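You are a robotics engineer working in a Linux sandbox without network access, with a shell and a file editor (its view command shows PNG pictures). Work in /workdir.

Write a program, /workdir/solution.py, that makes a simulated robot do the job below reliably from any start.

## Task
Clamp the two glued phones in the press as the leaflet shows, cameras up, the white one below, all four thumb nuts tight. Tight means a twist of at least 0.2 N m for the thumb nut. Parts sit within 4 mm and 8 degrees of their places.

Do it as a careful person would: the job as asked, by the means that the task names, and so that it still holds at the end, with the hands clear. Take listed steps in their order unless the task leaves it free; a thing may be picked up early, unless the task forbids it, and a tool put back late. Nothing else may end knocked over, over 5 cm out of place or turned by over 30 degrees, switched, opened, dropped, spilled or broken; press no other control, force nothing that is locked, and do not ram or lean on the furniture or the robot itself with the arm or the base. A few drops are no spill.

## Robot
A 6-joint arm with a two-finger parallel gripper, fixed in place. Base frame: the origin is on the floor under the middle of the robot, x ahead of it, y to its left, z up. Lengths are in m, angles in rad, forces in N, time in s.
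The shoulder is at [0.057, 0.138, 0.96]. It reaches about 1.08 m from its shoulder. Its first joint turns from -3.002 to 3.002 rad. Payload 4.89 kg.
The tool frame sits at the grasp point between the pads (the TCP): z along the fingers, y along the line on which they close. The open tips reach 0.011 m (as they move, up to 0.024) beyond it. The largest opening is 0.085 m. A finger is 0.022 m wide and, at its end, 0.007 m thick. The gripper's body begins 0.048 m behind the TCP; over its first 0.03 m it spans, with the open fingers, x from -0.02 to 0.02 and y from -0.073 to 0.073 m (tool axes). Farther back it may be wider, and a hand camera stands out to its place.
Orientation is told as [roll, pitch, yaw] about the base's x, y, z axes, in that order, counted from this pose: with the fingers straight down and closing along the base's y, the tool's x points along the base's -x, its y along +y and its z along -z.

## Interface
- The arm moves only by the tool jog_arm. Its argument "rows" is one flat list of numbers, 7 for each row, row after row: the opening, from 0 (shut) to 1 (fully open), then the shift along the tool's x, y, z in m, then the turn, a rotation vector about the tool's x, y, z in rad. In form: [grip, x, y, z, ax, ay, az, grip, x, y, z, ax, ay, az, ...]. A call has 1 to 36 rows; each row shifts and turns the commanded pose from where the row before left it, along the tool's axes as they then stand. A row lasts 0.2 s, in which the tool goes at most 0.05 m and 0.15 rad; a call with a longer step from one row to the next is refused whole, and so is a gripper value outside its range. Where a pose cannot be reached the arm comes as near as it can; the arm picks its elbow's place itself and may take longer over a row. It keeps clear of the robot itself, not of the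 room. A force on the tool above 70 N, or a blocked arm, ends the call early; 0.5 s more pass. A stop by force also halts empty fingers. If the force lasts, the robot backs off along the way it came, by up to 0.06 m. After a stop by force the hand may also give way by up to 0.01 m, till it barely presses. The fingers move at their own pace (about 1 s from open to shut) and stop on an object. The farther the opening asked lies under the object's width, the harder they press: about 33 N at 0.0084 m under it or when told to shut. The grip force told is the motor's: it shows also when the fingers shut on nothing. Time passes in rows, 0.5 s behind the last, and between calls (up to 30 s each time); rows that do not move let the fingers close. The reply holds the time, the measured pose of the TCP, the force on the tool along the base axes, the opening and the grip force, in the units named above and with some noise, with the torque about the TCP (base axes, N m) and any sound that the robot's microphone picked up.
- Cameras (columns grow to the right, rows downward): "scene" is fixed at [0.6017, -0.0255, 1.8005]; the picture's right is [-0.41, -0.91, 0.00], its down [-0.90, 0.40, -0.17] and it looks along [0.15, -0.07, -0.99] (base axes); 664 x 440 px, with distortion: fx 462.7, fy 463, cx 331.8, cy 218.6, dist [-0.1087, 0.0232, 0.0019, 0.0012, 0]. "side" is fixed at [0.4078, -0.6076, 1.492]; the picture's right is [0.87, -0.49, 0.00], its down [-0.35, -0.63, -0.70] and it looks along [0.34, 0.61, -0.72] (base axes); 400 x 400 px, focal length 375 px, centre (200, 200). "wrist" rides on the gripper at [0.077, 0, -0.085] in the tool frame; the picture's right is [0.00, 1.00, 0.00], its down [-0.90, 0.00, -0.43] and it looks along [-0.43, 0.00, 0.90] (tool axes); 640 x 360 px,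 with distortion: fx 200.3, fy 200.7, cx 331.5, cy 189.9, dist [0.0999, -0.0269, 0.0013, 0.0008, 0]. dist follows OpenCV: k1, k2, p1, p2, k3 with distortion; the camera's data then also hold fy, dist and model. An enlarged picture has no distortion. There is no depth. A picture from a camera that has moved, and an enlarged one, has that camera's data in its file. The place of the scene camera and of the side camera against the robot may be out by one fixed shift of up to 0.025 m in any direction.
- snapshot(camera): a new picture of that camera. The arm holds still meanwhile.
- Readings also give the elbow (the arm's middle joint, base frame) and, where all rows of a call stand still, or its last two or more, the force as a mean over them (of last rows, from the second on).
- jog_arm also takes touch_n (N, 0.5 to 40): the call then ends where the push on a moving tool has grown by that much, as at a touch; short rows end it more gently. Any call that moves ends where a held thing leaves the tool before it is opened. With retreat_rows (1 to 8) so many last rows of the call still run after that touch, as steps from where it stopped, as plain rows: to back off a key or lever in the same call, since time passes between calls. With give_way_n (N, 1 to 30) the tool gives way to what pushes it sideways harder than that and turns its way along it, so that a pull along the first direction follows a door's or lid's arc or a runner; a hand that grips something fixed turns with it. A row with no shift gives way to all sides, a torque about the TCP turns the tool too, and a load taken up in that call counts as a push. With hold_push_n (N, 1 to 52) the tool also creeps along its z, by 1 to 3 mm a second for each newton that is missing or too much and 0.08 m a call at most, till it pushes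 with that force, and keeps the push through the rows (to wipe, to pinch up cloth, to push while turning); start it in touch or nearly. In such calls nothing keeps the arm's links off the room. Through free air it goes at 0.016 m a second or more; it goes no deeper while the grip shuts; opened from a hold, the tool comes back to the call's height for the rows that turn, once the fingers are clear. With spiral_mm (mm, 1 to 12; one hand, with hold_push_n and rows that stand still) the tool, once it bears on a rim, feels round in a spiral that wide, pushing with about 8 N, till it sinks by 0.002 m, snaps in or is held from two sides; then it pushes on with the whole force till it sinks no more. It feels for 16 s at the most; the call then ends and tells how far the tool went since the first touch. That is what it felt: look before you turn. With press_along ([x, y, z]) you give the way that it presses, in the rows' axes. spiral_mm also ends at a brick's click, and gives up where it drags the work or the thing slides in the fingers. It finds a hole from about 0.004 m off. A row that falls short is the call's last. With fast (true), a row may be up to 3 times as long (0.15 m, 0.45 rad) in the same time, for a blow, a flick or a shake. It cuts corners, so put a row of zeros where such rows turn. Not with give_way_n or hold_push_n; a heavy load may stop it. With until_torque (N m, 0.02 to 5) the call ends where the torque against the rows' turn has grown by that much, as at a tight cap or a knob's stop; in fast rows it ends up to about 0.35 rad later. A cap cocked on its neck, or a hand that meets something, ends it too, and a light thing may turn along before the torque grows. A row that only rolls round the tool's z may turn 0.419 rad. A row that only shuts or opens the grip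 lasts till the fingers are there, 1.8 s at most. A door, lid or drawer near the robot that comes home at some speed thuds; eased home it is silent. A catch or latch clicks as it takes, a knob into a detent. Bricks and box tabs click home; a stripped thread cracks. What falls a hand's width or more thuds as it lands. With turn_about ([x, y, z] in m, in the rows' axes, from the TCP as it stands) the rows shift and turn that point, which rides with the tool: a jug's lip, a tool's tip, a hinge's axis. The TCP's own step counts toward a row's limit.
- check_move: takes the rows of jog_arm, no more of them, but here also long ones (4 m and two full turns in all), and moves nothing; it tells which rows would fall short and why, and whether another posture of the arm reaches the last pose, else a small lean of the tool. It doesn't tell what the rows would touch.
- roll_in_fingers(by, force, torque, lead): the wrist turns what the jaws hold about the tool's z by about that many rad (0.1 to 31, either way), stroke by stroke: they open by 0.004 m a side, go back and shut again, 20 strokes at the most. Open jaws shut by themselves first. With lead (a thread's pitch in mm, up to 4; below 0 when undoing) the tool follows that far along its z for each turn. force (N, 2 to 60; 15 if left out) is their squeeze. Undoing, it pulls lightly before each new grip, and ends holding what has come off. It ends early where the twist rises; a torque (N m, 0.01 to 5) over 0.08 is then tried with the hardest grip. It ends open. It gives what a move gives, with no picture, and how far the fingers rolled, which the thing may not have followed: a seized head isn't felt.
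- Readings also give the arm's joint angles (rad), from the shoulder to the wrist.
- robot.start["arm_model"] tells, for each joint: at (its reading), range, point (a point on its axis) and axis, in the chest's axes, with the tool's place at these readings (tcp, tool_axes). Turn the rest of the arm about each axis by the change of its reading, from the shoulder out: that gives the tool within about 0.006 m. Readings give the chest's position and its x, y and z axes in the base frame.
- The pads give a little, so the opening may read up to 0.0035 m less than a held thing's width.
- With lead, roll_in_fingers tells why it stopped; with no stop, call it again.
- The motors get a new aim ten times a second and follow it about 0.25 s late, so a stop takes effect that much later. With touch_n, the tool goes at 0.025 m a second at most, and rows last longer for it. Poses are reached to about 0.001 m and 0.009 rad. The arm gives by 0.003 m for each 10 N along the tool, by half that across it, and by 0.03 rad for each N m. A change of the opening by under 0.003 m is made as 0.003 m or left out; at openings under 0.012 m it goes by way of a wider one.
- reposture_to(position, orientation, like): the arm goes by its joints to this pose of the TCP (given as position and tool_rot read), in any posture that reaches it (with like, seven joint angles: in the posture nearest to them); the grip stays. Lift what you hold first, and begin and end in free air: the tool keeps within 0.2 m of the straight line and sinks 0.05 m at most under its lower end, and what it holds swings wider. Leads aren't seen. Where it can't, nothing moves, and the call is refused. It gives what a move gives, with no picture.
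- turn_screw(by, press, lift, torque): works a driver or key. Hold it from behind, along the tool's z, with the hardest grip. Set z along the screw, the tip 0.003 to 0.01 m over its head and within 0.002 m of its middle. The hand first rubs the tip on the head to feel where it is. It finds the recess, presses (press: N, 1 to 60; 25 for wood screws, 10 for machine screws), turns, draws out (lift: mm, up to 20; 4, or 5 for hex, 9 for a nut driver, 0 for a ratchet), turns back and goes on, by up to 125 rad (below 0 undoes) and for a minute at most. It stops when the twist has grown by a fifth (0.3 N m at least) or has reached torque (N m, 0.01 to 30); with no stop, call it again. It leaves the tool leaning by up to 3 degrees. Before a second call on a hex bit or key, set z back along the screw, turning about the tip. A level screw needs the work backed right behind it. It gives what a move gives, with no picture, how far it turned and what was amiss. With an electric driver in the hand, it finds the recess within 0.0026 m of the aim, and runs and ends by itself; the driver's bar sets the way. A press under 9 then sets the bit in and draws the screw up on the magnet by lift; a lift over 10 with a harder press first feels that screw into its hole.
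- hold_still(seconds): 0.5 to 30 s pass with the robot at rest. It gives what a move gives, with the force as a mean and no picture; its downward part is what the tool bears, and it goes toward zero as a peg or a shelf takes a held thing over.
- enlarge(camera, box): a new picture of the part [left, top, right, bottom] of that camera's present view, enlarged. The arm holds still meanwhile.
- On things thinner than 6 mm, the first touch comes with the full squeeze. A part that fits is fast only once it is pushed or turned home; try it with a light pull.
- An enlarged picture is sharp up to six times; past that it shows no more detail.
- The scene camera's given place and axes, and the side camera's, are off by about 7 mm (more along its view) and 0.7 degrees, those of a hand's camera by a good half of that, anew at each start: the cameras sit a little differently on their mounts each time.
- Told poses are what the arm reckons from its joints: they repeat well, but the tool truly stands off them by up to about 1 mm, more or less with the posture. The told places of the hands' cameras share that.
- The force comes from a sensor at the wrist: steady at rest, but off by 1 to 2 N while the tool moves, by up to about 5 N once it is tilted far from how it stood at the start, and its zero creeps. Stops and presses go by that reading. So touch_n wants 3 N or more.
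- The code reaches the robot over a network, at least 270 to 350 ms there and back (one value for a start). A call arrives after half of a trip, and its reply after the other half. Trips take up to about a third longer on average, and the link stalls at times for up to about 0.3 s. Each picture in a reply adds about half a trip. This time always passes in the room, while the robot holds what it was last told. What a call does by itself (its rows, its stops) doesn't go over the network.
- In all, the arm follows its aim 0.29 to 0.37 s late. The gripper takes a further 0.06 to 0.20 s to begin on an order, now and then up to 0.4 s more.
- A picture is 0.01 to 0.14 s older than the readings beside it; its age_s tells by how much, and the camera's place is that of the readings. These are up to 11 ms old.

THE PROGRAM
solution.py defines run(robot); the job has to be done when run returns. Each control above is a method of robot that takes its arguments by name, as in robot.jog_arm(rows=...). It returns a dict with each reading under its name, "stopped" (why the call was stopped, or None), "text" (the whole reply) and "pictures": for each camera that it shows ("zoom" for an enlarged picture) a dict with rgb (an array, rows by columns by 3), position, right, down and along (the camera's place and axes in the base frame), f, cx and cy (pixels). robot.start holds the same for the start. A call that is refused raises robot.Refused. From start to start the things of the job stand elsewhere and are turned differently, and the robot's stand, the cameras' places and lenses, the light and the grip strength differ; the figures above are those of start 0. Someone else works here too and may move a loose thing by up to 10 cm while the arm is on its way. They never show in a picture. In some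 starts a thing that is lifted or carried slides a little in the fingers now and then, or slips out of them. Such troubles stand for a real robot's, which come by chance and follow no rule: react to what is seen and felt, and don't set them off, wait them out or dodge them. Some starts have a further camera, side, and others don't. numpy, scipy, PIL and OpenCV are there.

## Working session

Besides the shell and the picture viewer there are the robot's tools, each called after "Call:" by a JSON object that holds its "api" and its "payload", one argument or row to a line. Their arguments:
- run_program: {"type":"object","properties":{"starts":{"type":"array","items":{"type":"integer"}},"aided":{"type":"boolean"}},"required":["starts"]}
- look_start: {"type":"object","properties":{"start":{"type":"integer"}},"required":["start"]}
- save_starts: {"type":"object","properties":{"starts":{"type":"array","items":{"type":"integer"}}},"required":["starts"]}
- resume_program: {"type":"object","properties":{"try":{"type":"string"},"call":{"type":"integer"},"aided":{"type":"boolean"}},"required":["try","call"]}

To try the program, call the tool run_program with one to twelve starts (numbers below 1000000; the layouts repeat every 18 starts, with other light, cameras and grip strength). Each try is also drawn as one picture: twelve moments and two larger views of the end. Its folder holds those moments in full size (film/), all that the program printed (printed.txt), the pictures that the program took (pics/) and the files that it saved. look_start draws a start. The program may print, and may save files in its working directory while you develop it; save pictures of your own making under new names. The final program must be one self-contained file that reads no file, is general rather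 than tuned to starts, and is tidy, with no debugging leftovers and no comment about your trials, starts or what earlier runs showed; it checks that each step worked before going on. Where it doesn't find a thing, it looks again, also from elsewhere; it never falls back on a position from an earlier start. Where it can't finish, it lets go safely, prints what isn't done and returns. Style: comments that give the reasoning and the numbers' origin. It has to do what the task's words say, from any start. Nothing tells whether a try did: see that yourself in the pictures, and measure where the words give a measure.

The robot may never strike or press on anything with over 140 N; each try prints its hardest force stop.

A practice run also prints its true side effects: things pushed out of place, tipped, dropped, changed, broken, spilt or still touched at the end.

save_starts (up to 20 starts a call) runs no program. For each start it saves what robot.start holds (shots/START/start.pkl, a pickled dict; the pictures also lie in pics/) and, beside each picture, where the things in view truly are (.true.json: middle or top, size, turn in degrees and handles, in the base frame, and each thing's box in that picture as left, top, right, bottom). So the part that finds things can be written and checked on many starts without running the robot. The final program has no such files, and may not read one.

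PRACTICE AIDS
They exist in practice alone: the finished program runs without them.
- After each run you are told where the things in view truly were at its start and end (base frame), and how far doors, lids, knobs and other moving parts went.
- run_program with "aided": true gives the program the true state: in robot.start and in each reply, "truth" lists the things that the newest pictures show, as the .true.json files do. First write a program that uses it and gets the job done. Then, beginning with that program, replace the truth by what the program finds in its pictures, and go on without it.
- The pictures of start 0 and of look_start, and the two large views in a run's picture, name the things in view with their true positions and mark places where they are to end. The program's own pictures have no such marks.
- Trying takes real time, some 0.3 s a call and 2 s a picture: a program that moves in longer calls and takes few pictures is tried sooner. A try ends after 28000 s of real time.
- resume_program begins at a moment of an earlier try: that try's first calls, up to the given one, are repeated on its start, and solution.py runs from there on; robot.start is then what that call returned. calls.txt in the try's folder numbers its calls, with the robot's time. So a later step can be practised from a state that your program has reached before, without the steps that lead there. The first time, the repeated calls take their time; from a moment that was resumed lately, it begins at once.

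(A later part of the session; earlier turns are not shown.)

```bash
cd /workdir
mkdir -p parts; cat > parts/10_geometry.py <<'E'
"""Clamp two glued phones in the glue press, step by step as its leaflet shows.

Order: two stop pins, pad, white phone, pad, green phone, pad, press plate, four
buffer sleeves, four thumb nuts.

The scene camera gives a rough map of the bench. The hand camera, calibrated on the
press base, measures each part before it is gripped and again in the fingers, and the
hand is then placed so that the part, not the tool, meets its seat.

Units are m, rad, N and s. A pose is a 4 x 4 matrix in the robot's base frame. A part's
own frame has its origin in the middle of its underside, x along its length and z up.
"""
import cv2
import numpy as np
from scipy.ndimage import map_coordinates
from scipy.spatial.transform import Rotation

MM = 1e-3
DEG = np.pi / 180

# The press, measured in calibrated pictures. Its x points to the right as seen from the
# robot, its y to the leaflet; heights count from the bench top.
BASE_SIZE = (180 * MM, 100 * MM, 18 * MM)
PIN_HOLES = ((-70 * MM, 0.0), (70 * MM, 0.0))
PIN_SEAT = 6 * MM
PIN_TOP = 58 * MM                    # of a pin that stands in its rack
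RACK_SIZE = (80 * MM, 28 * MM, 22 * MM)
STUDS = tuple((48 * MM * i, 33.5 * MM * j) for i, j in ((1, 1), (-1, -1), (-1, 1), (1, -1)))
STUD_RADIUS = 4 * MM
STUD_TOP = 94 * MM
THREAD_PITCH = 1.25 * MM             # M8
PLATE_THICKNESS = 6 * MM


class Trouble(Exception):
    """A step that could not be done, in words for the final report."""


# ---------------------------------------------------------------- geometry

def turn(vector):
    return Rotation.from_rotvec(vector).as_matrix()


def pose(position=(0, 0, 0), axes=None):
    frame = np.eye(4)
    frame[:3, 3] = position
    if axes is not None:
        frame[:3, :3] = axes
    return frame


def flat(x, y, z, yaw=0.0):
    return pose((x, y, z), turn([0, 0, yaw]))


def shifted(frame, by):
    return pose(frame[:3, 3] + by, frame[:3, :3])


def inverse(frame):
    return pose(-frame[:3, :3].T @ frame[:3, 3], frame[:3, :3].T)


def apply(frame, points):
    return np.asarray(points) @ frame[:3, :3].T + frame[:3, 3]


def nudge(six):
    """The pose change for a shift and a rotation vector."""
    return pose(six[:3], turn(six[3:]))


def yaw_of(frame):
    return np.arctan2(frame[1, 0], frame[0, 0])


def lean_of(frame):
    """The angle between a part's z and the vertical."""
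    return np.arccos(np.clip(frame[2, 2], -1, 1))


def wrap(angle):
    return (angle + np.pi) % (2 * np.pi) - np.pi


def apart(a, b):
    """The level distance between two poses."""
    return float(np.hypot(*(a[:2, 3] - b[:2, 3])))


def ring(radius, z, half=(0.0, 0.0), centre=(0.0, 0.0)):
    """Points round a circle or, with half sizes, round a rectangle with such corners."""
    angle = (np.arange(48) + 0.5) * np.pi / 24
    way = np.c_[np.cos(angle), np.sin(angle)]
    xy = radius * way + np.sign(way) * np.maximum(np.array(half) - radius, 0) + centre
    return np.c_[xy, np.full(len(xy), z)]


class Kind:
    """A kind of part: a convex body, the sharp rims on its top, and how it is gripped."""

    def __init__(self, name, size, body, rims=(), width=None, tip_height=2 * MM):
        self.name = name
        self.size = np.array(size)
        self.body = np.vstack(body)
        self.rims = rims
        self.round = size[0] == size[1]
        self.width = width or size[1]    # between the fingers
        self.tip_height = tip_height     # of the finger tips over the part's underside


def slab(radius, height, bevel):
    half = np.array([64 * MM, 28.5 * MM])
    return [ring(radius - inset, z, half - inset)
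            for z, inset in ((0, bevel), (bevel, 0), (height - bevel, 0), (height, bevel))]


def drum(radius, low, high, bevel):
    return [ring(radius - inset, z)
            for z, inset in ((low, bevel), (low + bevel, 0), (high - bevel, 0), (high, bevel))]


BASE = Kind("press base", BASE_SIZE, [ring(0, BASE_SIZE[2], np.array(BASE_SIZE[:2]) / 2)])
PAD = Kind("silicone pad", (128 * MM, 57 * MM, 8 * MM), slab(8 * MM, 8 * MM, 0.5 * MM),
           tip_height=1.2 * MM)
WHITE, GREEN = (Kind(f"{colour} phone", (128 * MM, 57 * MM, 10 * MM),
                     slab(8 * MM, 10 * MM, 1 * MM), tip_height=1.5 * MM)
                for colour in ("white", "green"))
PLATE = Kind("press plate", (132 * MM, 90 * MM, 32 * MM),
             [ring(0, z, (66 * MM, 45 * MM)) for z in (0, PLATE_THICKNESS)],
             width=24 * MM, tip_height=11 * MM)
PIN = Kind("stop pin", (10 * MM, 10 * MM, 54 * MM), drum(5 * MM, 0, 54 * MM, 1 * MM),
           [ring(4 * MM, 54 * MM)], tip_height=36 * MM)
SLEEVE = Kind("buffer sleeve", (18 * MM, 18 * MM, 14 * MM), drum(9 * MM, 0, 14 * MM, 0.4 * MM),
              [ring(4.6 * MM, 14 * MM)], tip_height=2.5 * MM)
NUT = Kind("thumb nut", (27 * MM, 27 * MM, 15 * MM), drum(13.2 * MM, 5 * MM, 15 * MM, 0.2 * MM),
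           [ring(4.4 * MM, 15 * MM)], tip_height=3 * MM)
PHONE_LENS = np.array([-45 * MM, 16 * MM, 10 * MM])    # far left corner in the leaflet
E
cat > parts/20_vision.py <<'E'


# ---------------------------------------------------------------- pictures

class View:
    """A picture with its camera. `mount` corrects the camera's told pose."""

    def __init__(self, picture, mount):
        self.rgb = np.asarray(picture["rgb"], np.float32)
        self.soft = cv2.GaussianBlur(self.rgb, (0, 0), 0.8)
        axes = np.array([picture["right"], picture["down"], picture["along"]], float).T
        self.told = pose(picture["position"], Rotation.from_matrix(axes).as_matrix())
        self.camera = self.told @ mount
        self.focal = np.array([picture["f"], picture.get("fy", picture["f"])], float)
        # The told centre counts from the picture's corner, arrays from a pixel's middle.
        self.centre = np.array([picture["cx"], picture["cy"]], float) - 0.5
        self.dist = picture.get("dist")
        self.clear = np.ones(self.rgb.shape[:2], np.uint8)

    def project(self, points, camera=None):
        camera = self.camera if camera is None else camera
        local = (np.asarray(points) - camera[:3, 3]) @ camera[:3, :3]
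        xy = local[..., :2] / np.maximum(local[..., 2:], 1 * MM)
        if self.dist is not None:
            k1, k2, p1, p2, k3 = self.dist
            x, y = xy[..., 0], xy[..., 1]
            r2 = x * x + y * y
            held = np.minimum(r2, 3.5)   # the polynomial folds back beyond the picture
            gain = 1 + held * (k1 + held * (k2 + held * k3))
            xy = np.stack([x * gain + 2 * p1 * x * y + p2 * (r2 + 2 * x * x),
                           y * gain + 2 * p2 * x * y + p1 * (r2 + 2 * y * y)], -1)
        return xy * self.focal + self.centre

    def scale(self, point):
        """Pixels per metre at a point."""
        return self.focal[0] / max((point - self.camera[:3, 3]) @ self.camera[:3, 2], 0.02)

    def hide(self, corners):
        """Mark what lies behind a convex body as unseen."""
        outline = cv2.convexHull(np.clip(self.project(corners), -2e4, 2e4).astype(np.int32))
        cv2.fillConvexPoly(self.clear, outline, 0)

    def sees(self, uv):
        height, width = self.clear.shape
        u, v = np.rint(uv[..., 0]).astype(int), np.rint(uv[..., 1]).astype(int)
        inside = (u > 1) & (u < width - 2) & (v > 1) & (v < height - 2)
        return inside & (self.clear[np.clip(v, 0, height - 1), np.clip(u, 0, width - 1)] > 0)

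    def sample(self, uv):
        return np.stack([map_coordinates(self.soft[..., c], [uv[..., 1], uv[..., 0]], order=1,
                                         mode="nearest") for c in range(3)], -1)

    def colour(self, frame, points):
        """The median colour at those of a part's points that are in view, or None."""
        uv = self.project(apply(frame, points))
        uv = uv[self.sees(uv)]
        return np.median(self.sample(uv), 0) if len(uv) > len(points) / 4 else None


def contour(view, kind, frame, count=160):
    """Points (part frame) on the edges that the view should show, with their normals."""
    uv = view.project(apply(frame, kind.body)).astype(np.float32)
    loops = [(kind.body[cv2.convexHull(uv, returnPoints=False)[:, 0]], count)]
    if frame[:3, 2] @ (view.camera[:3, 3] - frame[:3, 3]) > 0.03:
        loops += [(rim, count // 3) for rim in kind.rims]
    points, normals = [], []
    for loop, number in loops:
        loop = np.vstack([loop, loop[:1]])
        step = np.diff(view.project(apply(frame, loop)), axis=0)
        length = np.linalg.norm(step, axis=1) + 1e-9
        run = np.r_[0, np.cumsum(length)]
        at = (np.arange(number) + 0.5) / number * run[-1]
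        i = np.searchsorted(run, at) - 1
        points.append(loop[i] + (loop[i + 1] - loop[i]) * ((at - run[i]) / length[i])[:, None])
        normals.append(np.c_[step[i, 1], -step[i, 0]] / length[i, None])
    return np.vstack(points), np.vstack(normals)


def find_edges(view, uv, normals, reach):
    """The colour step on each normal within `reach` pixels: its place and if it is there."""
    steps = np.linspace(-reach, reach, 2 * int(min(max(2 * reach, 6), 24)) + 1)
    across = normals[:, None] * steps[None, :, None] + uv[:, None]
    ahead = view.sample(across + 0.6 * normals[:, None])
    behind = view.sample(across - 0.6 * normals[:, None])
    slope = np.linalg.norm(ahead - behind, axis=2)
    peak = (slope[:, 1:-1] >= slope[:, :-2]) & (slope[:, 1:-1] >= slope[:, 2:])
    # Of two steps of like strength the nearer is meant.
    best = np.argmax(peak * slope[:, 1:-1] * (1 - 0.6 * (steps[1:-1] / reach) ** 2), 1) + 1
    row = np.arange(len(uv))
    low, top, high = (slope[row, best + k] for k in (-1, 0, 1))
    offset = steps[best] + (steps[1] - steps[0]) * np.clip(
        0.5 * (low - high) / np.minimum(low - 2 * top + high, -1e-6), -1, 1)
    # Grain alone gives steps of about 2 levels, more in bright places.
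    level = ahead[row, best].mean(1)
    found = peak[row, best - 1] & (top > 3.5 + 0.025 * level) & view.sees(uv)
    return uv + normals * offset[:, None], found


def solve(misses, spread, start, width):
    """Robust least squares for misses(x) (in m), x being held near 0 by its `spread`."""
    free = np.flatnonzero(spread)
    x = np.array(start, float)
    for _ in range(4):
        miss = misses(x)
        slopes = np.stack([(misses(x + 1e-5 * np.eye(len(x))[i]) - miss) / 1e-5 for i in free], 1)
        # Neighbouring edge points share their errors: each counts as good to 1 mm only.
        weight = 1 / (1 + (miss / width) ** 2) / MM ** 2
        hold = 1 / spread[free] ** 2
        x[free] -= np.linalg.solve(slopes.T @ (slopes * weight[:, None]) + np.diag(hold),
                                   slopes.T @ (weight * miss) + hold * x[free])
    return x


def best_guess(view, kind, frame, pivot, guesses, grain):
    """Of many changes to a part's pose, the one that lays its edges on the picture's."""
    shrink = min(1.0, 1.5 / (view.scale(frame[:3, 3]) * grain))
    small = cv2.resize(view.rgb, None, fx=shrink, fy=shrink, interpolation=cv2.INTER_AREA)
    small = cv2.GaussianBlur(np.log(small + 25), (0, 0), 0.8)
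    down, right = np.gradient(small, axis=(0, 1))
    points, normals = contour(view, kind, frame, 90)
    moved = np.einsum("gij,pj->gpi", turn(guesses[:, 3:]), points - pivot)
    uv = view.project(apply(frame, moved + (guesses[:, None, :3] + pivot)))
    seen = view.sees(uv)
    u, v = (np.clip(np.rint((uv[..., i] + 0.5) * shrink - 0.5), 0, small.shape[1 - i] - 1)
            .astype(int) for i in (0, 1))
    slope = np.linalg.norm(right[v, u] * normals[:, :1] + down[v, u] * normals[:, 1:], axis=2)
    score = (seen * slope / (slope + 0.12)).sum(1) / np.maximum(seen.sum(1), 0.5 * len(points))
    span = np.maximum(np.abs(guesses).max(0), 1e-9)
    return guesses[np.argmax(score * (1 - 0.08 * np.linalg.norm(guesses / span, axis=1)))]


def grid(**ranges):
    """All pose changes within the given (lowest, highest, step) of x, y, z, pitch and yaw."""
    axes = [np.arange(ranges[name][0], ranges[name][1] + 1e-9, ranges[name][2])
            if name in ranges else [0.0] for name in ("x", "y", "z", "roll", "pitch", "yaw")]
    return np.stack(np.meshgrid(*axes), -1).reshape(-1, 6)


def fit(view, kind, frame, spread, guesses=None, pivot=(0, 0, 0), grain=1 * MM):
    """Lay a part's edges on the picture's. Gives its pose and the share of edges that fit.

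    `spread` tells how far each of x, y, z, roll, pitch and yaw may be off (0: known).
    """
    pivot, spread = np.array(pivot, float), np.array(spread, float)
    scale = view.scale(frame[:3, 3])
    fine = max(0.35 * MM, 0.7 / scale)

    def placed(x):
        return frame @ pose(pivot) @ nudge(x) @ pose(-pivot)

    x = np.zeros(6) if guesses is None else best_guess(view, kind, frame, pivot, guesses, grain)
    for reach in (2.5 * grain, 1.5 * grain, 2.5 * fine, 2 * fine):
        reach = max(reach, 2 * fine)
        points, normals = contour(view, kind, placed(x))
        uv = view.project(apply(placed(x), points))
        seen = view.sees(uv)
        edges, found = find_edges(view, uv, normals, reach * scale)
        if found.sum() < 20:
            return frame, 0.0

        def misses(y):
            off = view.project(apply(placed(y), points[found])) - edges[found]
            return (off * normals[found]).sum(1) / scale

        x = solve(misses, spread, x, reach / 4)
    return placed(x), float((np.abs(misses(x)) < fine).sum() / max(seen.sum(), 0.45 * len(seen)))
E
cat > dev.py <<'E'
import glob,json,cv2,numpy as np
src=''.join(open(f).read() for f in sorted(glob.glob('/workdir/parts/*.py')))
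exec(compile(src,'solution','exec'))
def load(f):
    d=json.load(open(f[:-4]+'.json')); d['rgb']=cv2.imread(f)[:,:,::-1].copy(); return d
def draw(view,items,sc=1):
    im=cv2.resize(view.rgb[:,:,::-1].astype(np.uint8),None,fx=sc,fy=sc,interpolation=cv2.INTER_CUBIC)
    c=cv2.resize(view.clear,None,fx=sc,fy=sc,interpolation=cv2.INTER_NEAREST)
    im[c==0,1]=np.minimum(im[c==0,1].astype(int)+40,255)
    for kind,fr,txt in items:
        P,N=contour(view,kind,fr);uv=(view.project(apply(fr,P))+.5)*sc-.5
        for u in uv: cv2.circle(im,(int(round(u[0])),int(round(u[1]))),1 if sc>1 else 0,(255,0,255),-1)
        if txt: cv2.putText(im,txt,tuple(int(a) for a in np.clip(uv.mean(0),10,2000)),0,.45,(0,255,255),1)
    return im
def tile(ims,cols):
    h=max(i.shape[0] for i in ims);w=max(i.shape[1] for i in ims)
    M=np.zeros(((len(ims)+cols-1)//cols*h,cols*w,3),np.uint8)
    for k,i in enumerate(ims): M[k//cols*h:k//cols*h+i.shape[0],k%cols*w:k%cols*w+i.shape[1]]=i
    return M
E
cat > t3.py <<'E'
from dev import *
import pickle,time
import fit0
from scipy.optimize import least_squares
# hand-eye with known base size and z by touch
D=[load(f) for f in sorted(glob.glob('runs/004_start0/pics/*zoom.png'))[:10]+sorted(glob.glob('runs/003_start0/pics/*zoom.png'))[:7]]
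x0=np.load('x0.npy')
for sel in (range(17),[0,1,3,4,12,13,14,15],[1,4,13],[0,4,13,15]):
  x=np.r_[0,0,0,0,x0[8:]]; B0=flat(x0[0],x0[1],.7477-.018,x0[3]);V=[View(D[i],np.eye(4)) for i in sel]
  for reach in (4,2,1.5):
    E=[]
    for v in V:
        v.camera=v.told@nudge(x[4:]);B=B0@flat(*x[:4]);P,N=contour(v,BASE,B,240);e,ok=find_edges(v,v.project(apply(B,P)),N,reach);E.append((v,P[ok],N[ok],e[ok]))
    ms=lambda x:np.concatenate([((v.project(apply(B0@flat(*x[:4]),P),v.told@nudge(x[4:]))-e)*N).sum(1)/v.scale(B0[:3,3]) for v,P,N,e in E])
    x=solve(ms,np.array([.01,.01,0,.1,.005,.005,.005,.01,.01,.01]),x,.0003)
  print(np.round(x*1000,2),np.round((B0@flat(*x[:4]))[:3,3],4),np.median(abs(ms(x)))*1000)
  if len(sel)==8: mount=nudge(x[4:])
np.save('mount0.npy',mount)
s=pickle.load(open('shots/0/start.pkl','rb'));w=s['pictures']['wrist']
tool=pose(s['position'],Rotation.from_euler('xyz',s['tool_rot']).as_matrix()@np.diag([-1.,1,-1]))
print(np.round(inverse(tool)@View(w,np.eye(4)).told,4))
cam=pose((.077,0,-.085),turn([0,-np.arcsin(.431),0])@np.array([[0,-1,0],[1,0,0],[0,0,1.]]));print(np.round(cam,3))
def tip(w): return 0.011+np.sqrt(.0575**2-(w/2-.0057)**2)-.044
ims=[]
for n,k,th in (('022',PIN,.038),('042',PIN,.038),('061',PAD,.0015),('083',WHITE,.0015),('103',PAD,.0015),('123',GREEN,.0015),('141',PAD,.0015),('161',PLATE,.012),('178',SLEEVE,.003),('195',NUT,.003)):
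    v=View(load(f'runs/005_start0/pics/{n}_zoom.png'),mount);T=v.told@inverse(cam)
    F=T@pose((0,0,tip(k.width)+th),np.diag([-1.,1,-1]));t=time.time()
    g=grid(x=(-.012,.012,.001),z=(-.012,.003,.0015),pitch=(-.5,.5,.05))
    G,q=fit(v,k,F,[.01,.001,.005,.01,.2,0 if k.round else .03],g,pivot=(0,0,th+.004))
    d=inverse(F)@G;print(n,k.name,np.round(d[:3,3]*1000,2),np.round(Rotation.from_matrix(d[:3,:3]).as_rotvec()/DEG,2),round(q,2),round(time.time()-t,2))
    if n not in('042','103','141'):ims.append(draw(v,[(k,G,'')]))
cv2.imwrite('v/a.png',tile(ims,3))
E
python3 t3.py
```

```text
[-0.15 -0.01  0.   -0.07 -2.54  0.38 -0.38  6.42 -1.49  5.83] [ 0.8407 -0.0295  0.7297] 0.10454889902611927
[-0.16 -0.06  0.   -0.23 -2.59  0.22 -0.36  5.95 -1.33  6.12] [ 0.8407 -0.0295  0.7297] 0.10057528416385965
[-0.25  0.18  0.    6.27 -2.94  0.36 -0.38  6.31  0.26 -0.18] [ 0.8409 -0.0294  0.7297] 0.08067585692922284
[-0.19 -0.11  0.   -0.12 -3.01  0.64 -0.19  7.6  -0.06  6.08] [ 0.8406 -0.0295  0.7297] 0.08024074886293646
[[-9.000e-04 -9.024e-01 -4.309e-01  7.670e-02]
 [ 1.000e+00 -9.000e-04 -2.000e-04  6.000e-04]
 [-2.000e-04 -4.309e-01  9.024e-01 -8.470e-02]
 [ 0.000e+00  0.000e+00  0.000e+00  1.000e+00]]
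[[ 0.    -0.902 -0.431  0.077]
 [ 1.     0.     0.     0.   ]
 [ 0.    -0.431  0.902 -0.085]
 [ 0.     0.     0.     1.   ]]
022 stop pin [ 1.2   0.44 -3.92] [0.46 0.84 0.  ] 0.85 0.18
042 stop pin [ 1.39  0.25 -5.  ] [0.21 0.71 0.  ] 0.85 0.14
061 silicone pad [ 0.89  0.06 -5.4 ] [-0.01  0.18  0.24] 0.89 0.1
083 white phone [ 0.46 -0.08 -0.83] [ 0.01  0.18 -0.16] 0.82 0.1
103 silicone pad [ 0.9   0.04 -4.73] [-0.01  0.09  0.47] 0.89 0.11
123 green phone [-0.29  0.11 -1.36] [0.02 0.74 0.37] 0.86 0.09
141 silicone pad [ 1.96  0.07 -5.55] [-0.    0.08  0.2 ] 0.88 0.1
161 press plate [ 5.73 -0.15  1.51] [-0.07  0.22  0.22] 0.76 0.09
178 buffer sleeve [ 1.13 -0.21 -1.34] [-0.02  0.92  0.  ] 0.92 0.13
195 thumb nut [ 1.17 -0.03 -1.24] [-0.    0.68 -0.  ] 0.86 0.13
```

View /workdir/v/a.png

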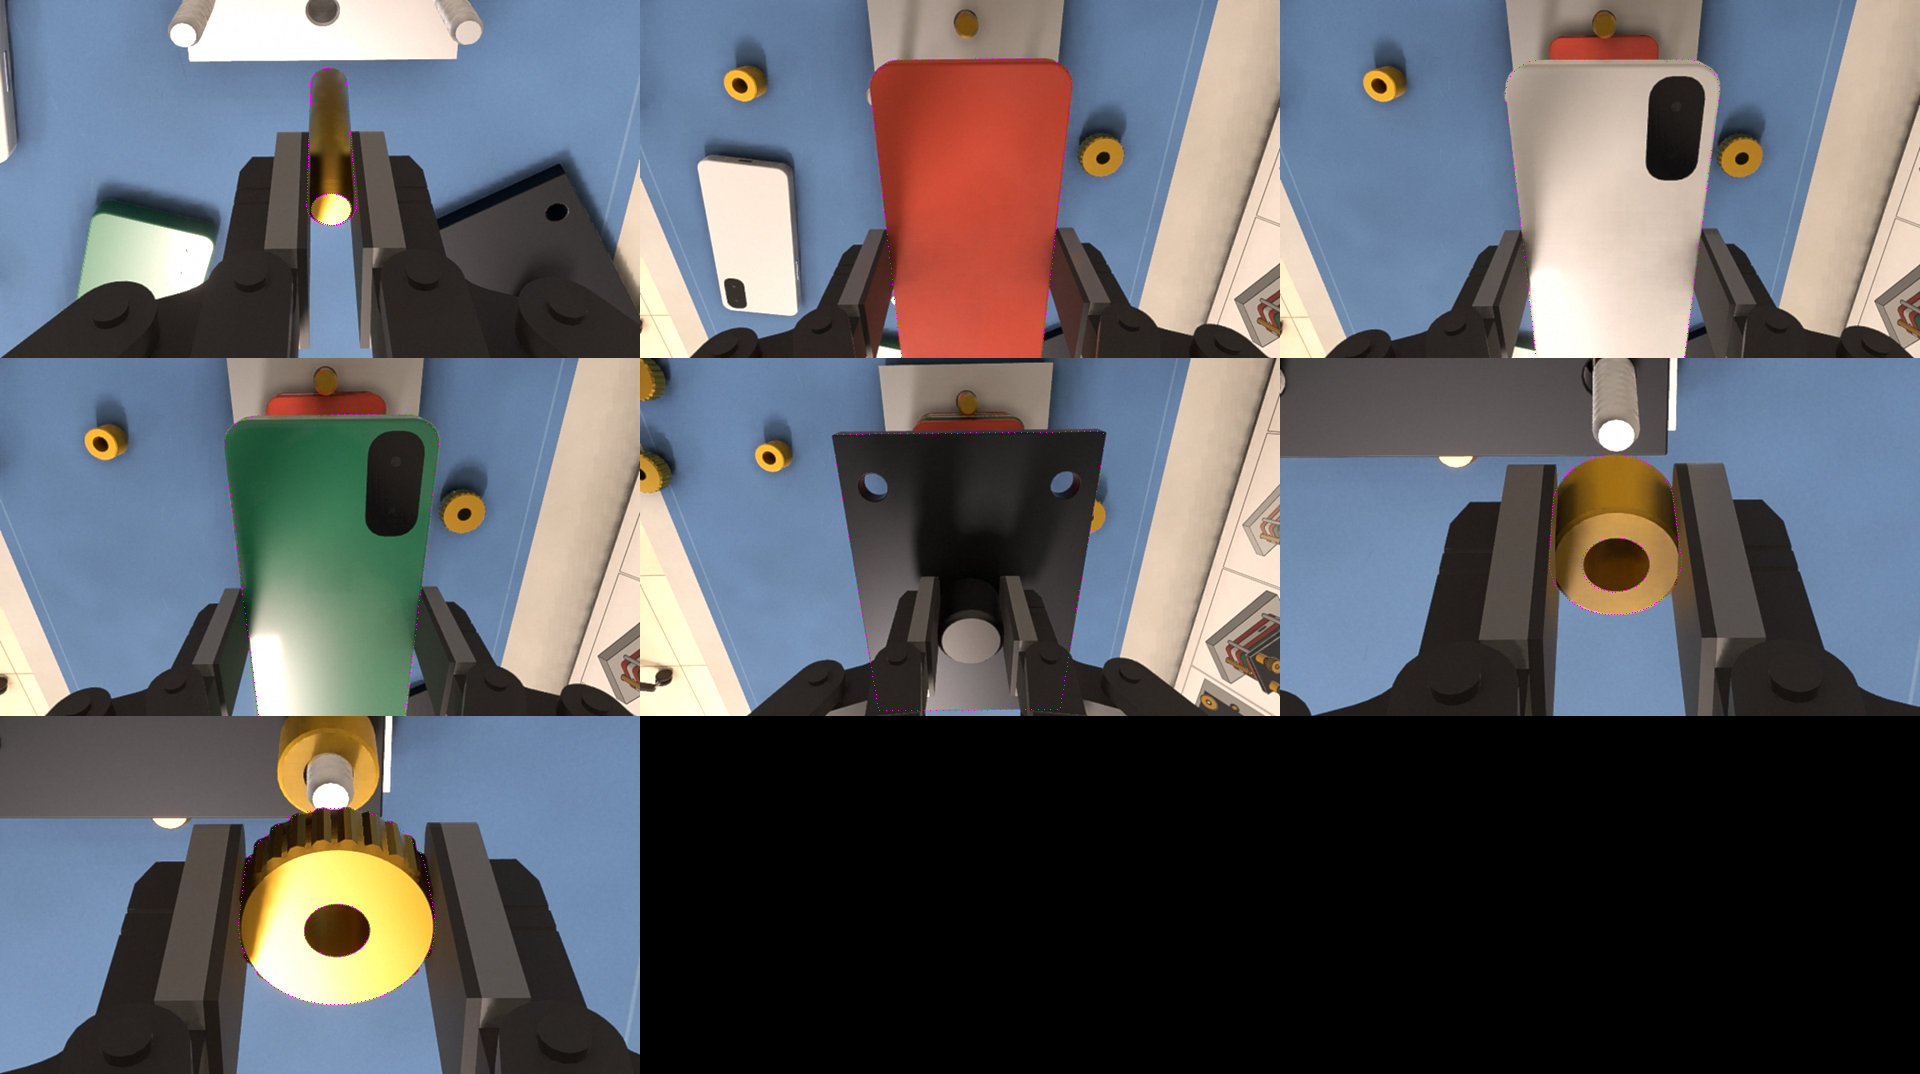

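```bash
cd /workdir; cat > t4.py <<'E'
from dev import *
from scipy.optimize import least_squares
mount=np.load('mount0.npy')
cam=pose((.077,0,-.085),turn([0,-np.arcsin(.431),0])@np.array([[0,-1,0],[1,0,0],[0,0,1.]]))
def tip(w): return 0.011+np.sqrt(.0575**2-(w/2-.0057)**2)-.044
def dims(names,make,d0,labels,below,w):
    V=[View(load(f'runs/005_start0/pics/{n}_zoom.png'),mount) for n in names]
    F=[v.told@inverse(cam)@pose((0,0,b),np.diag([-1.,1,-1])) for v,b in zip(V,below)]
    d=np.array(d0,float);n=len(d)
    F=[fit(v,make(d),f,[.01,.001,.0003,.003,.02,0.01],grid(x=(-.008,.008,.001)),pivot=(0,0,w))[0] for v,f in zip(V,F)]
    X=np.r_[d,np.zeros(4*len(V))]
    def fr(X,i): e=X[n+4*i:n+4*i+4]*1e-3;return F[i]@nudge([e[0],e[1],0,0,e[2]*10,e[3]*10])
    for reach in(5,3,2):
        E=[]
        for i,v in enumerate(V):
            P,N=contour(v,make(X[:n]),fr(X,i));e,ok=find_edges(v,v.project(apply(fr(X,i),P)),N,reach);E.append((e,N,ok))
        def res(X):
            o=[]
            for i,(v,(e,N,ok)) in enumerate(zip(V,E)):
                P,_=contour(v,make(X[:n]),fr(X,i));uv=v.project(apply(fr(X,i),P))
                M=np.linalg.norm(e[:,None]-uv[None],axis=2).argmin(1)
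                o.append(((uv[M]-e)*_[M]).sum(1)[ok])
            return np.r_[np.concatenate(o),(X[:n]-d)*.3,X[n:]*.3]
        r=least_squares(res,X,loss='cauchy',f_scale=.7,diff_step=None,x_scale=1.0,jac=lambda X:np.stack([(res(X+.03*u)-res(X-.03*u))/.06 for u in np.eye(len(X))],1),max_nfev=12);X=r.x
    print(dict(zip(labels.split(),np.round(X[:n],2).tolist())),np.round(np.median(abs(r.fun)),2))
    for i,v in enumerate(V):
        g=inverse(v.told@inverse(cam))@fr(X,i);print('    in tool',np.round(g[:3,3]*1000,2),np.round(np.arcsin(g[0,2])/DEG,2))
m=MM
dims(['022','042'],lambda d:Kind('p',PIN.size,[ring((d[0]-d[1])*m,0),ring(d[0]*m,d[1]*m),ring(d[0]*m,54*m-d[2]*m),ring(d[3]*m,54*m)],[ring(d[3]*m,54*m)]),[4.9,1,1,4],'r bev_low bev_top top',[.797-.734+.0004,.7978-.734+.0004],.045)
dims(['178','183'],lambda d:Kind('p',SLEEVE.size,drum(d[0]*m,0,14*m,d[1]*m),[ring(d[2]*m,14*m)]),[9,.4,4.6],'r bev hole',[.7573-.73+.0004]*2,.007)
dims(['195','199'],lambda d:Kind('p',NUT.size,[ring(d[0]*m,d[1]*m),ring(d[0]*m,14*m),ring(d[3]*m,15*m)],[ring(d[2]*m,15*m),ring(d[3]*m,15*m)]),[13.2,5,4.4,13],'r low hole top',[.7556-.73+.0004]*2,.009)
def sl(d,h):
    half=np.array([64*m,d[0]*m]);return Kind('p',PAD.size,[ring(d[1]*m-i,z,half-i) for z,i in((0,d[2]*m),(d[2]*m,0),(h-d[2]*m,0),(h,d[2]*m))])
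dims(['061','103','141'],lambda d:sl(d,.008),[27.4,8,.5],'hw r bev',[.7518-.73+.0004,.7512-.73+.0004,.7518-.73+.0004],.004)
dims(['083','123'],lambda d:sl(d,.01),[28.5,8,1],'hw r bev',[.7518-.73+.0004,.7515-.73+.0004],.004)
dims(['161','165'],lambda d:Kind('p',PLATE.size,[ring(0,z,(d[0]*m,d[1]*m)) for z in(0,.006)],[ring(d[2]*m,.006,centre=(-d[3]*m,s*d[4]*m)) for s in(-1,1)]),[66,45,5,48,33.5],'hl hw hole hx hy',[.7655-.73+.0004]*2,.02)
E
python3 t4.py
```

```text
{'r': 4.84, 'bev_low': 4.17, 'bev_top': 1.11, 'top': 3.87} 0.2
    in tool [ 2.06  0.42 63.41] -1.8
    in tool [ 1.96  0.16 64.23] -1.53
{'r': 9.15, 'bev': 0.77, 'hole': 4.42} 0.17
    in tool [-0.62 -0.09 27.76] 0.34
    in tool [-0.51 -0.09 27.74] 0.25
{'r': 13.04, 'low': 5.11, 'hole': 4.33, 'top': 12.63} 0.17
    in tool [ 0.25 -0.07 26.17] -0.11
    in tool [-0.71 -0.05 26.16] 0.07
{'hw': 27.4, 'r': 7.12, 'bev': 0.97} 0.14
    in tool [-0.3  -0.03 22.31] -0.21
    in tool [-0.33 -0.04 21.7 ] -0.14
    in tool [-1.340e+00 -2.000e-02  2.233e+01] -0.02
{'hw': 28.68, 'r': 7.5, 'bev': 1.81} 0.2
    in tool [-0.33 -0.07 22.18] -0.37
    in tool [ 0.29  0.09 21.92] 0.14
{'hl': 66.24, 'hw': 45.52, 'hole': 5.15, 'hx': 48.49, 'hy': 34.23} 0.27
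    in tool [-6.11 -0.12 35.66] 0.31
    in tool [-6.3  -0.19 35.7 ] 0.15
```

```bash
cd /workdir; cat > t5.py <<'E'
from dev import *
mount=np.load('mount0.npy')
D=[load(f) for f in sorted(glob.glob('runs/004_start0/pics/*zoom.png'))[:10]+sorted(glob.glob('runs/003_start0/pics/*zoom.png'))[:7]]
B0=flat(.8407,-.0295,.7297,-np.pi/2+.0033)
V=[View(d,mount) for d in D]
# per-view base pose (6 dof) from outline, then studs and holes relative to it
Bs=[fit(v,BASE,B0,[.001,.001,.001,.002,.002,.01])[0] for v in V]
for sx,sy in ((1,1),(-1,1),(-1,-1),(1,-1)):
    x=np.zeros(4)
    for reach in(3,2,1.5):
        E=[]
        for v,B in zip(V,Bs):
            K=Kind('s',(1,1,1),[ring(.004+x[3],-.02),ring(.004+x[3],-.001),ring(.003,0)],[ring(.003,0)])
            F=B@pose((sx*.048,sy*.0335,.094))
            P,N=contour(v,K,F@pose(x[:3]),60);P2=P.copy();e,ok=find_edges(v,v.project(apply(F@pose(x[:3]),P)),N,reach);ok&=P[:,2]>-.018
            rad=np.c_[P[:,:2]/np.linalg.norm(P[:,:2],axis=1)[:,None],0*P[:,0]]*(P[:,2:]<-.0009)
            E.append((v,F,(P-rad*x[3])[ok],rad[ok],N[ok],e[ok]))
        ms=lambda x:np.concatenate([((v.project(apply(F@pose(x[:3]),P+rad*x[3]))-e)*N).sum(1)/v.scale(F[:3,3]) for v,F,P,rad,N,e in E])
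        x=solve(ms,np.ones(4)*.01,x,.0002)
    print('stud',np.round((np.array([sx*.048,sy*.0335,.094,.004])+x)*1000,2),np.median(abs(ms(x)))*1000)
for sx in(1,-1):
    x=np.zeros(3)
    for reach in(3,2,1.5):
        E=[]
        for v,B in zip(V,Bs):
            K=Kind('s',(1,1,1),[ring(.006+x[2],0)]);F=B@pose((sx*.07,0,.018))
            P,N=contour(v,K,F@pose([*x[:2],0]),40);e,ok=find_edges(v,v.project(apply(F@pose([*x[:2],0]),P)),N,reach)
            rad=P/np.linalg.norm(P,axis=1)[:,None];E.append((v,F,(P-rad*x[2])[ok],rad[ok],N[ok],e[ok]))
        ms=lambda x:np.concatenate([((v.project(apply(F@pose([*x[:2],0]),P+rad*x[2]))-e)*N).sum(1)/v.scale(F[:3,3]) for v,F,P,rad,N,e in E])
        x=solve(ms,np.ones(3)*.01,x,.0002)
    print('hole',np.round((np.array([sx*.07,0,.006])+x)*1000,2))
for B in Bs: d=inverse(B0)@B;print(np.round(d[:3,3]*1000,2),round(yaw_of(d)*1000,1),end=' | ')
E
python3 t5.py
```

```text
stud [47.86 33.33 92.65  3.92] 0.1005781708632683
stud [-48.    33.34  92.59   3.86] 0.14331498477432375
stud [-47.96 -33.5   92.59   3.91] 0.1312415696066436
stud [ 47.76 -33.51  92.74   3.9 ] 0.11955829713338492
hole [ 7.017e+01 -5.000e-02  6.000e+00]
hole [-69.51  -0.4    5.56]
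[-0.02 -0.02  0.07] -0.3 | [-0.02  0.1  -0.2 ] -0.1 | [-0.1  -0.09 -0.23] -0.6 | [-0.07 -0.05 -0.04] 0.0 | [-0.17  0.05  0.08] -0.3 | [-0.16  0.06  0.05] 0.0 | [-0.12  0.19  0.02] 0.4 | [ 0.12  0.18 -0.13] 0.4 | [-0.04 -0.07 -0.05] -0.4 | [ 0.08  0.08 -0.07] -0.4 | [0.01 0.22 0.03] -0.1 | [-0.12  0.09  0.07] -0.3 | [ 0.16  0.13 -0.07] 0.2 | [-0.12 -0.13  0.08] 0.1 | [-0.01 -0.02 -0.26] 0.2 | [-0.   -0.04  0.27] -0.3 | [-0.01 -0.07  0.24] -0.1 | 
```

```bash
cd /workdir; python3 - <<'E'
s=open('t4.py').read()
s=s[:s.index("dims(['022'")].replace('(.077,0,-.085)','(.077,0,-.0846)')
s+='''
dims(['022','042'],lambda d:Kind('p',PIN.size,[ring((d[0]-1.1)*m,0),ring(d[0]*m,1.1*m),ring(d[0]*m,54*m-d[1]*m),ring(d[2]*m,54*m)],[ring(d[2]*m,54*m)]),[4.9,1,4],'r bev_top top',[.797-.734+.0004,.7978-.734+.0004],.045)
dims(['178','183'],lambda d:Kind('p',SLEEVE.size,drum(d[0]*m,0,14*m,d[1]*m),[ring(d[2]*m,14*m)]),[9,.4,4.6],'r bev hole',[.7573-.73+.0004]*2,.007)
'''
open('t4b.py','w').write(s)
E
python3 t4b.py; python3 - <<'E'
import cv2
a=cv2.imread('/workdir/runs/005_start0/pics/042_zoom.png')[40:260,260:400];b=cv2.imread('/workdir/runs/005_start0/pics/047_zoom.png')[40:260,260:400];c=cv2.imread('/workdir/runs/005_start0/pics/035_zoom.png')[60:280,260:400]
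cv2.imwrite('/workdir/v/a.png',cv2.resize(cv2.hconcat([c,a,b]),None,fx=2.5,fy=2.5,interpolation=cv2.INTER_CUBIC))
E
```

```text
{'r': 4.94, 'bev_top': 1.31, 'top': 3.64} 0.29
    in tool [ 0.45  0.3  63.41] 0.29
    in tool [ 0.37  0.13 64.22] 0.63
{'r': 9.11, 'bev': 0.79, 'hole': 4.4} 0.17
    in tool [-0.34 -0.1  27.79] 0.44
    in tool [-0.24 -0.1  27.75] 0.37
```

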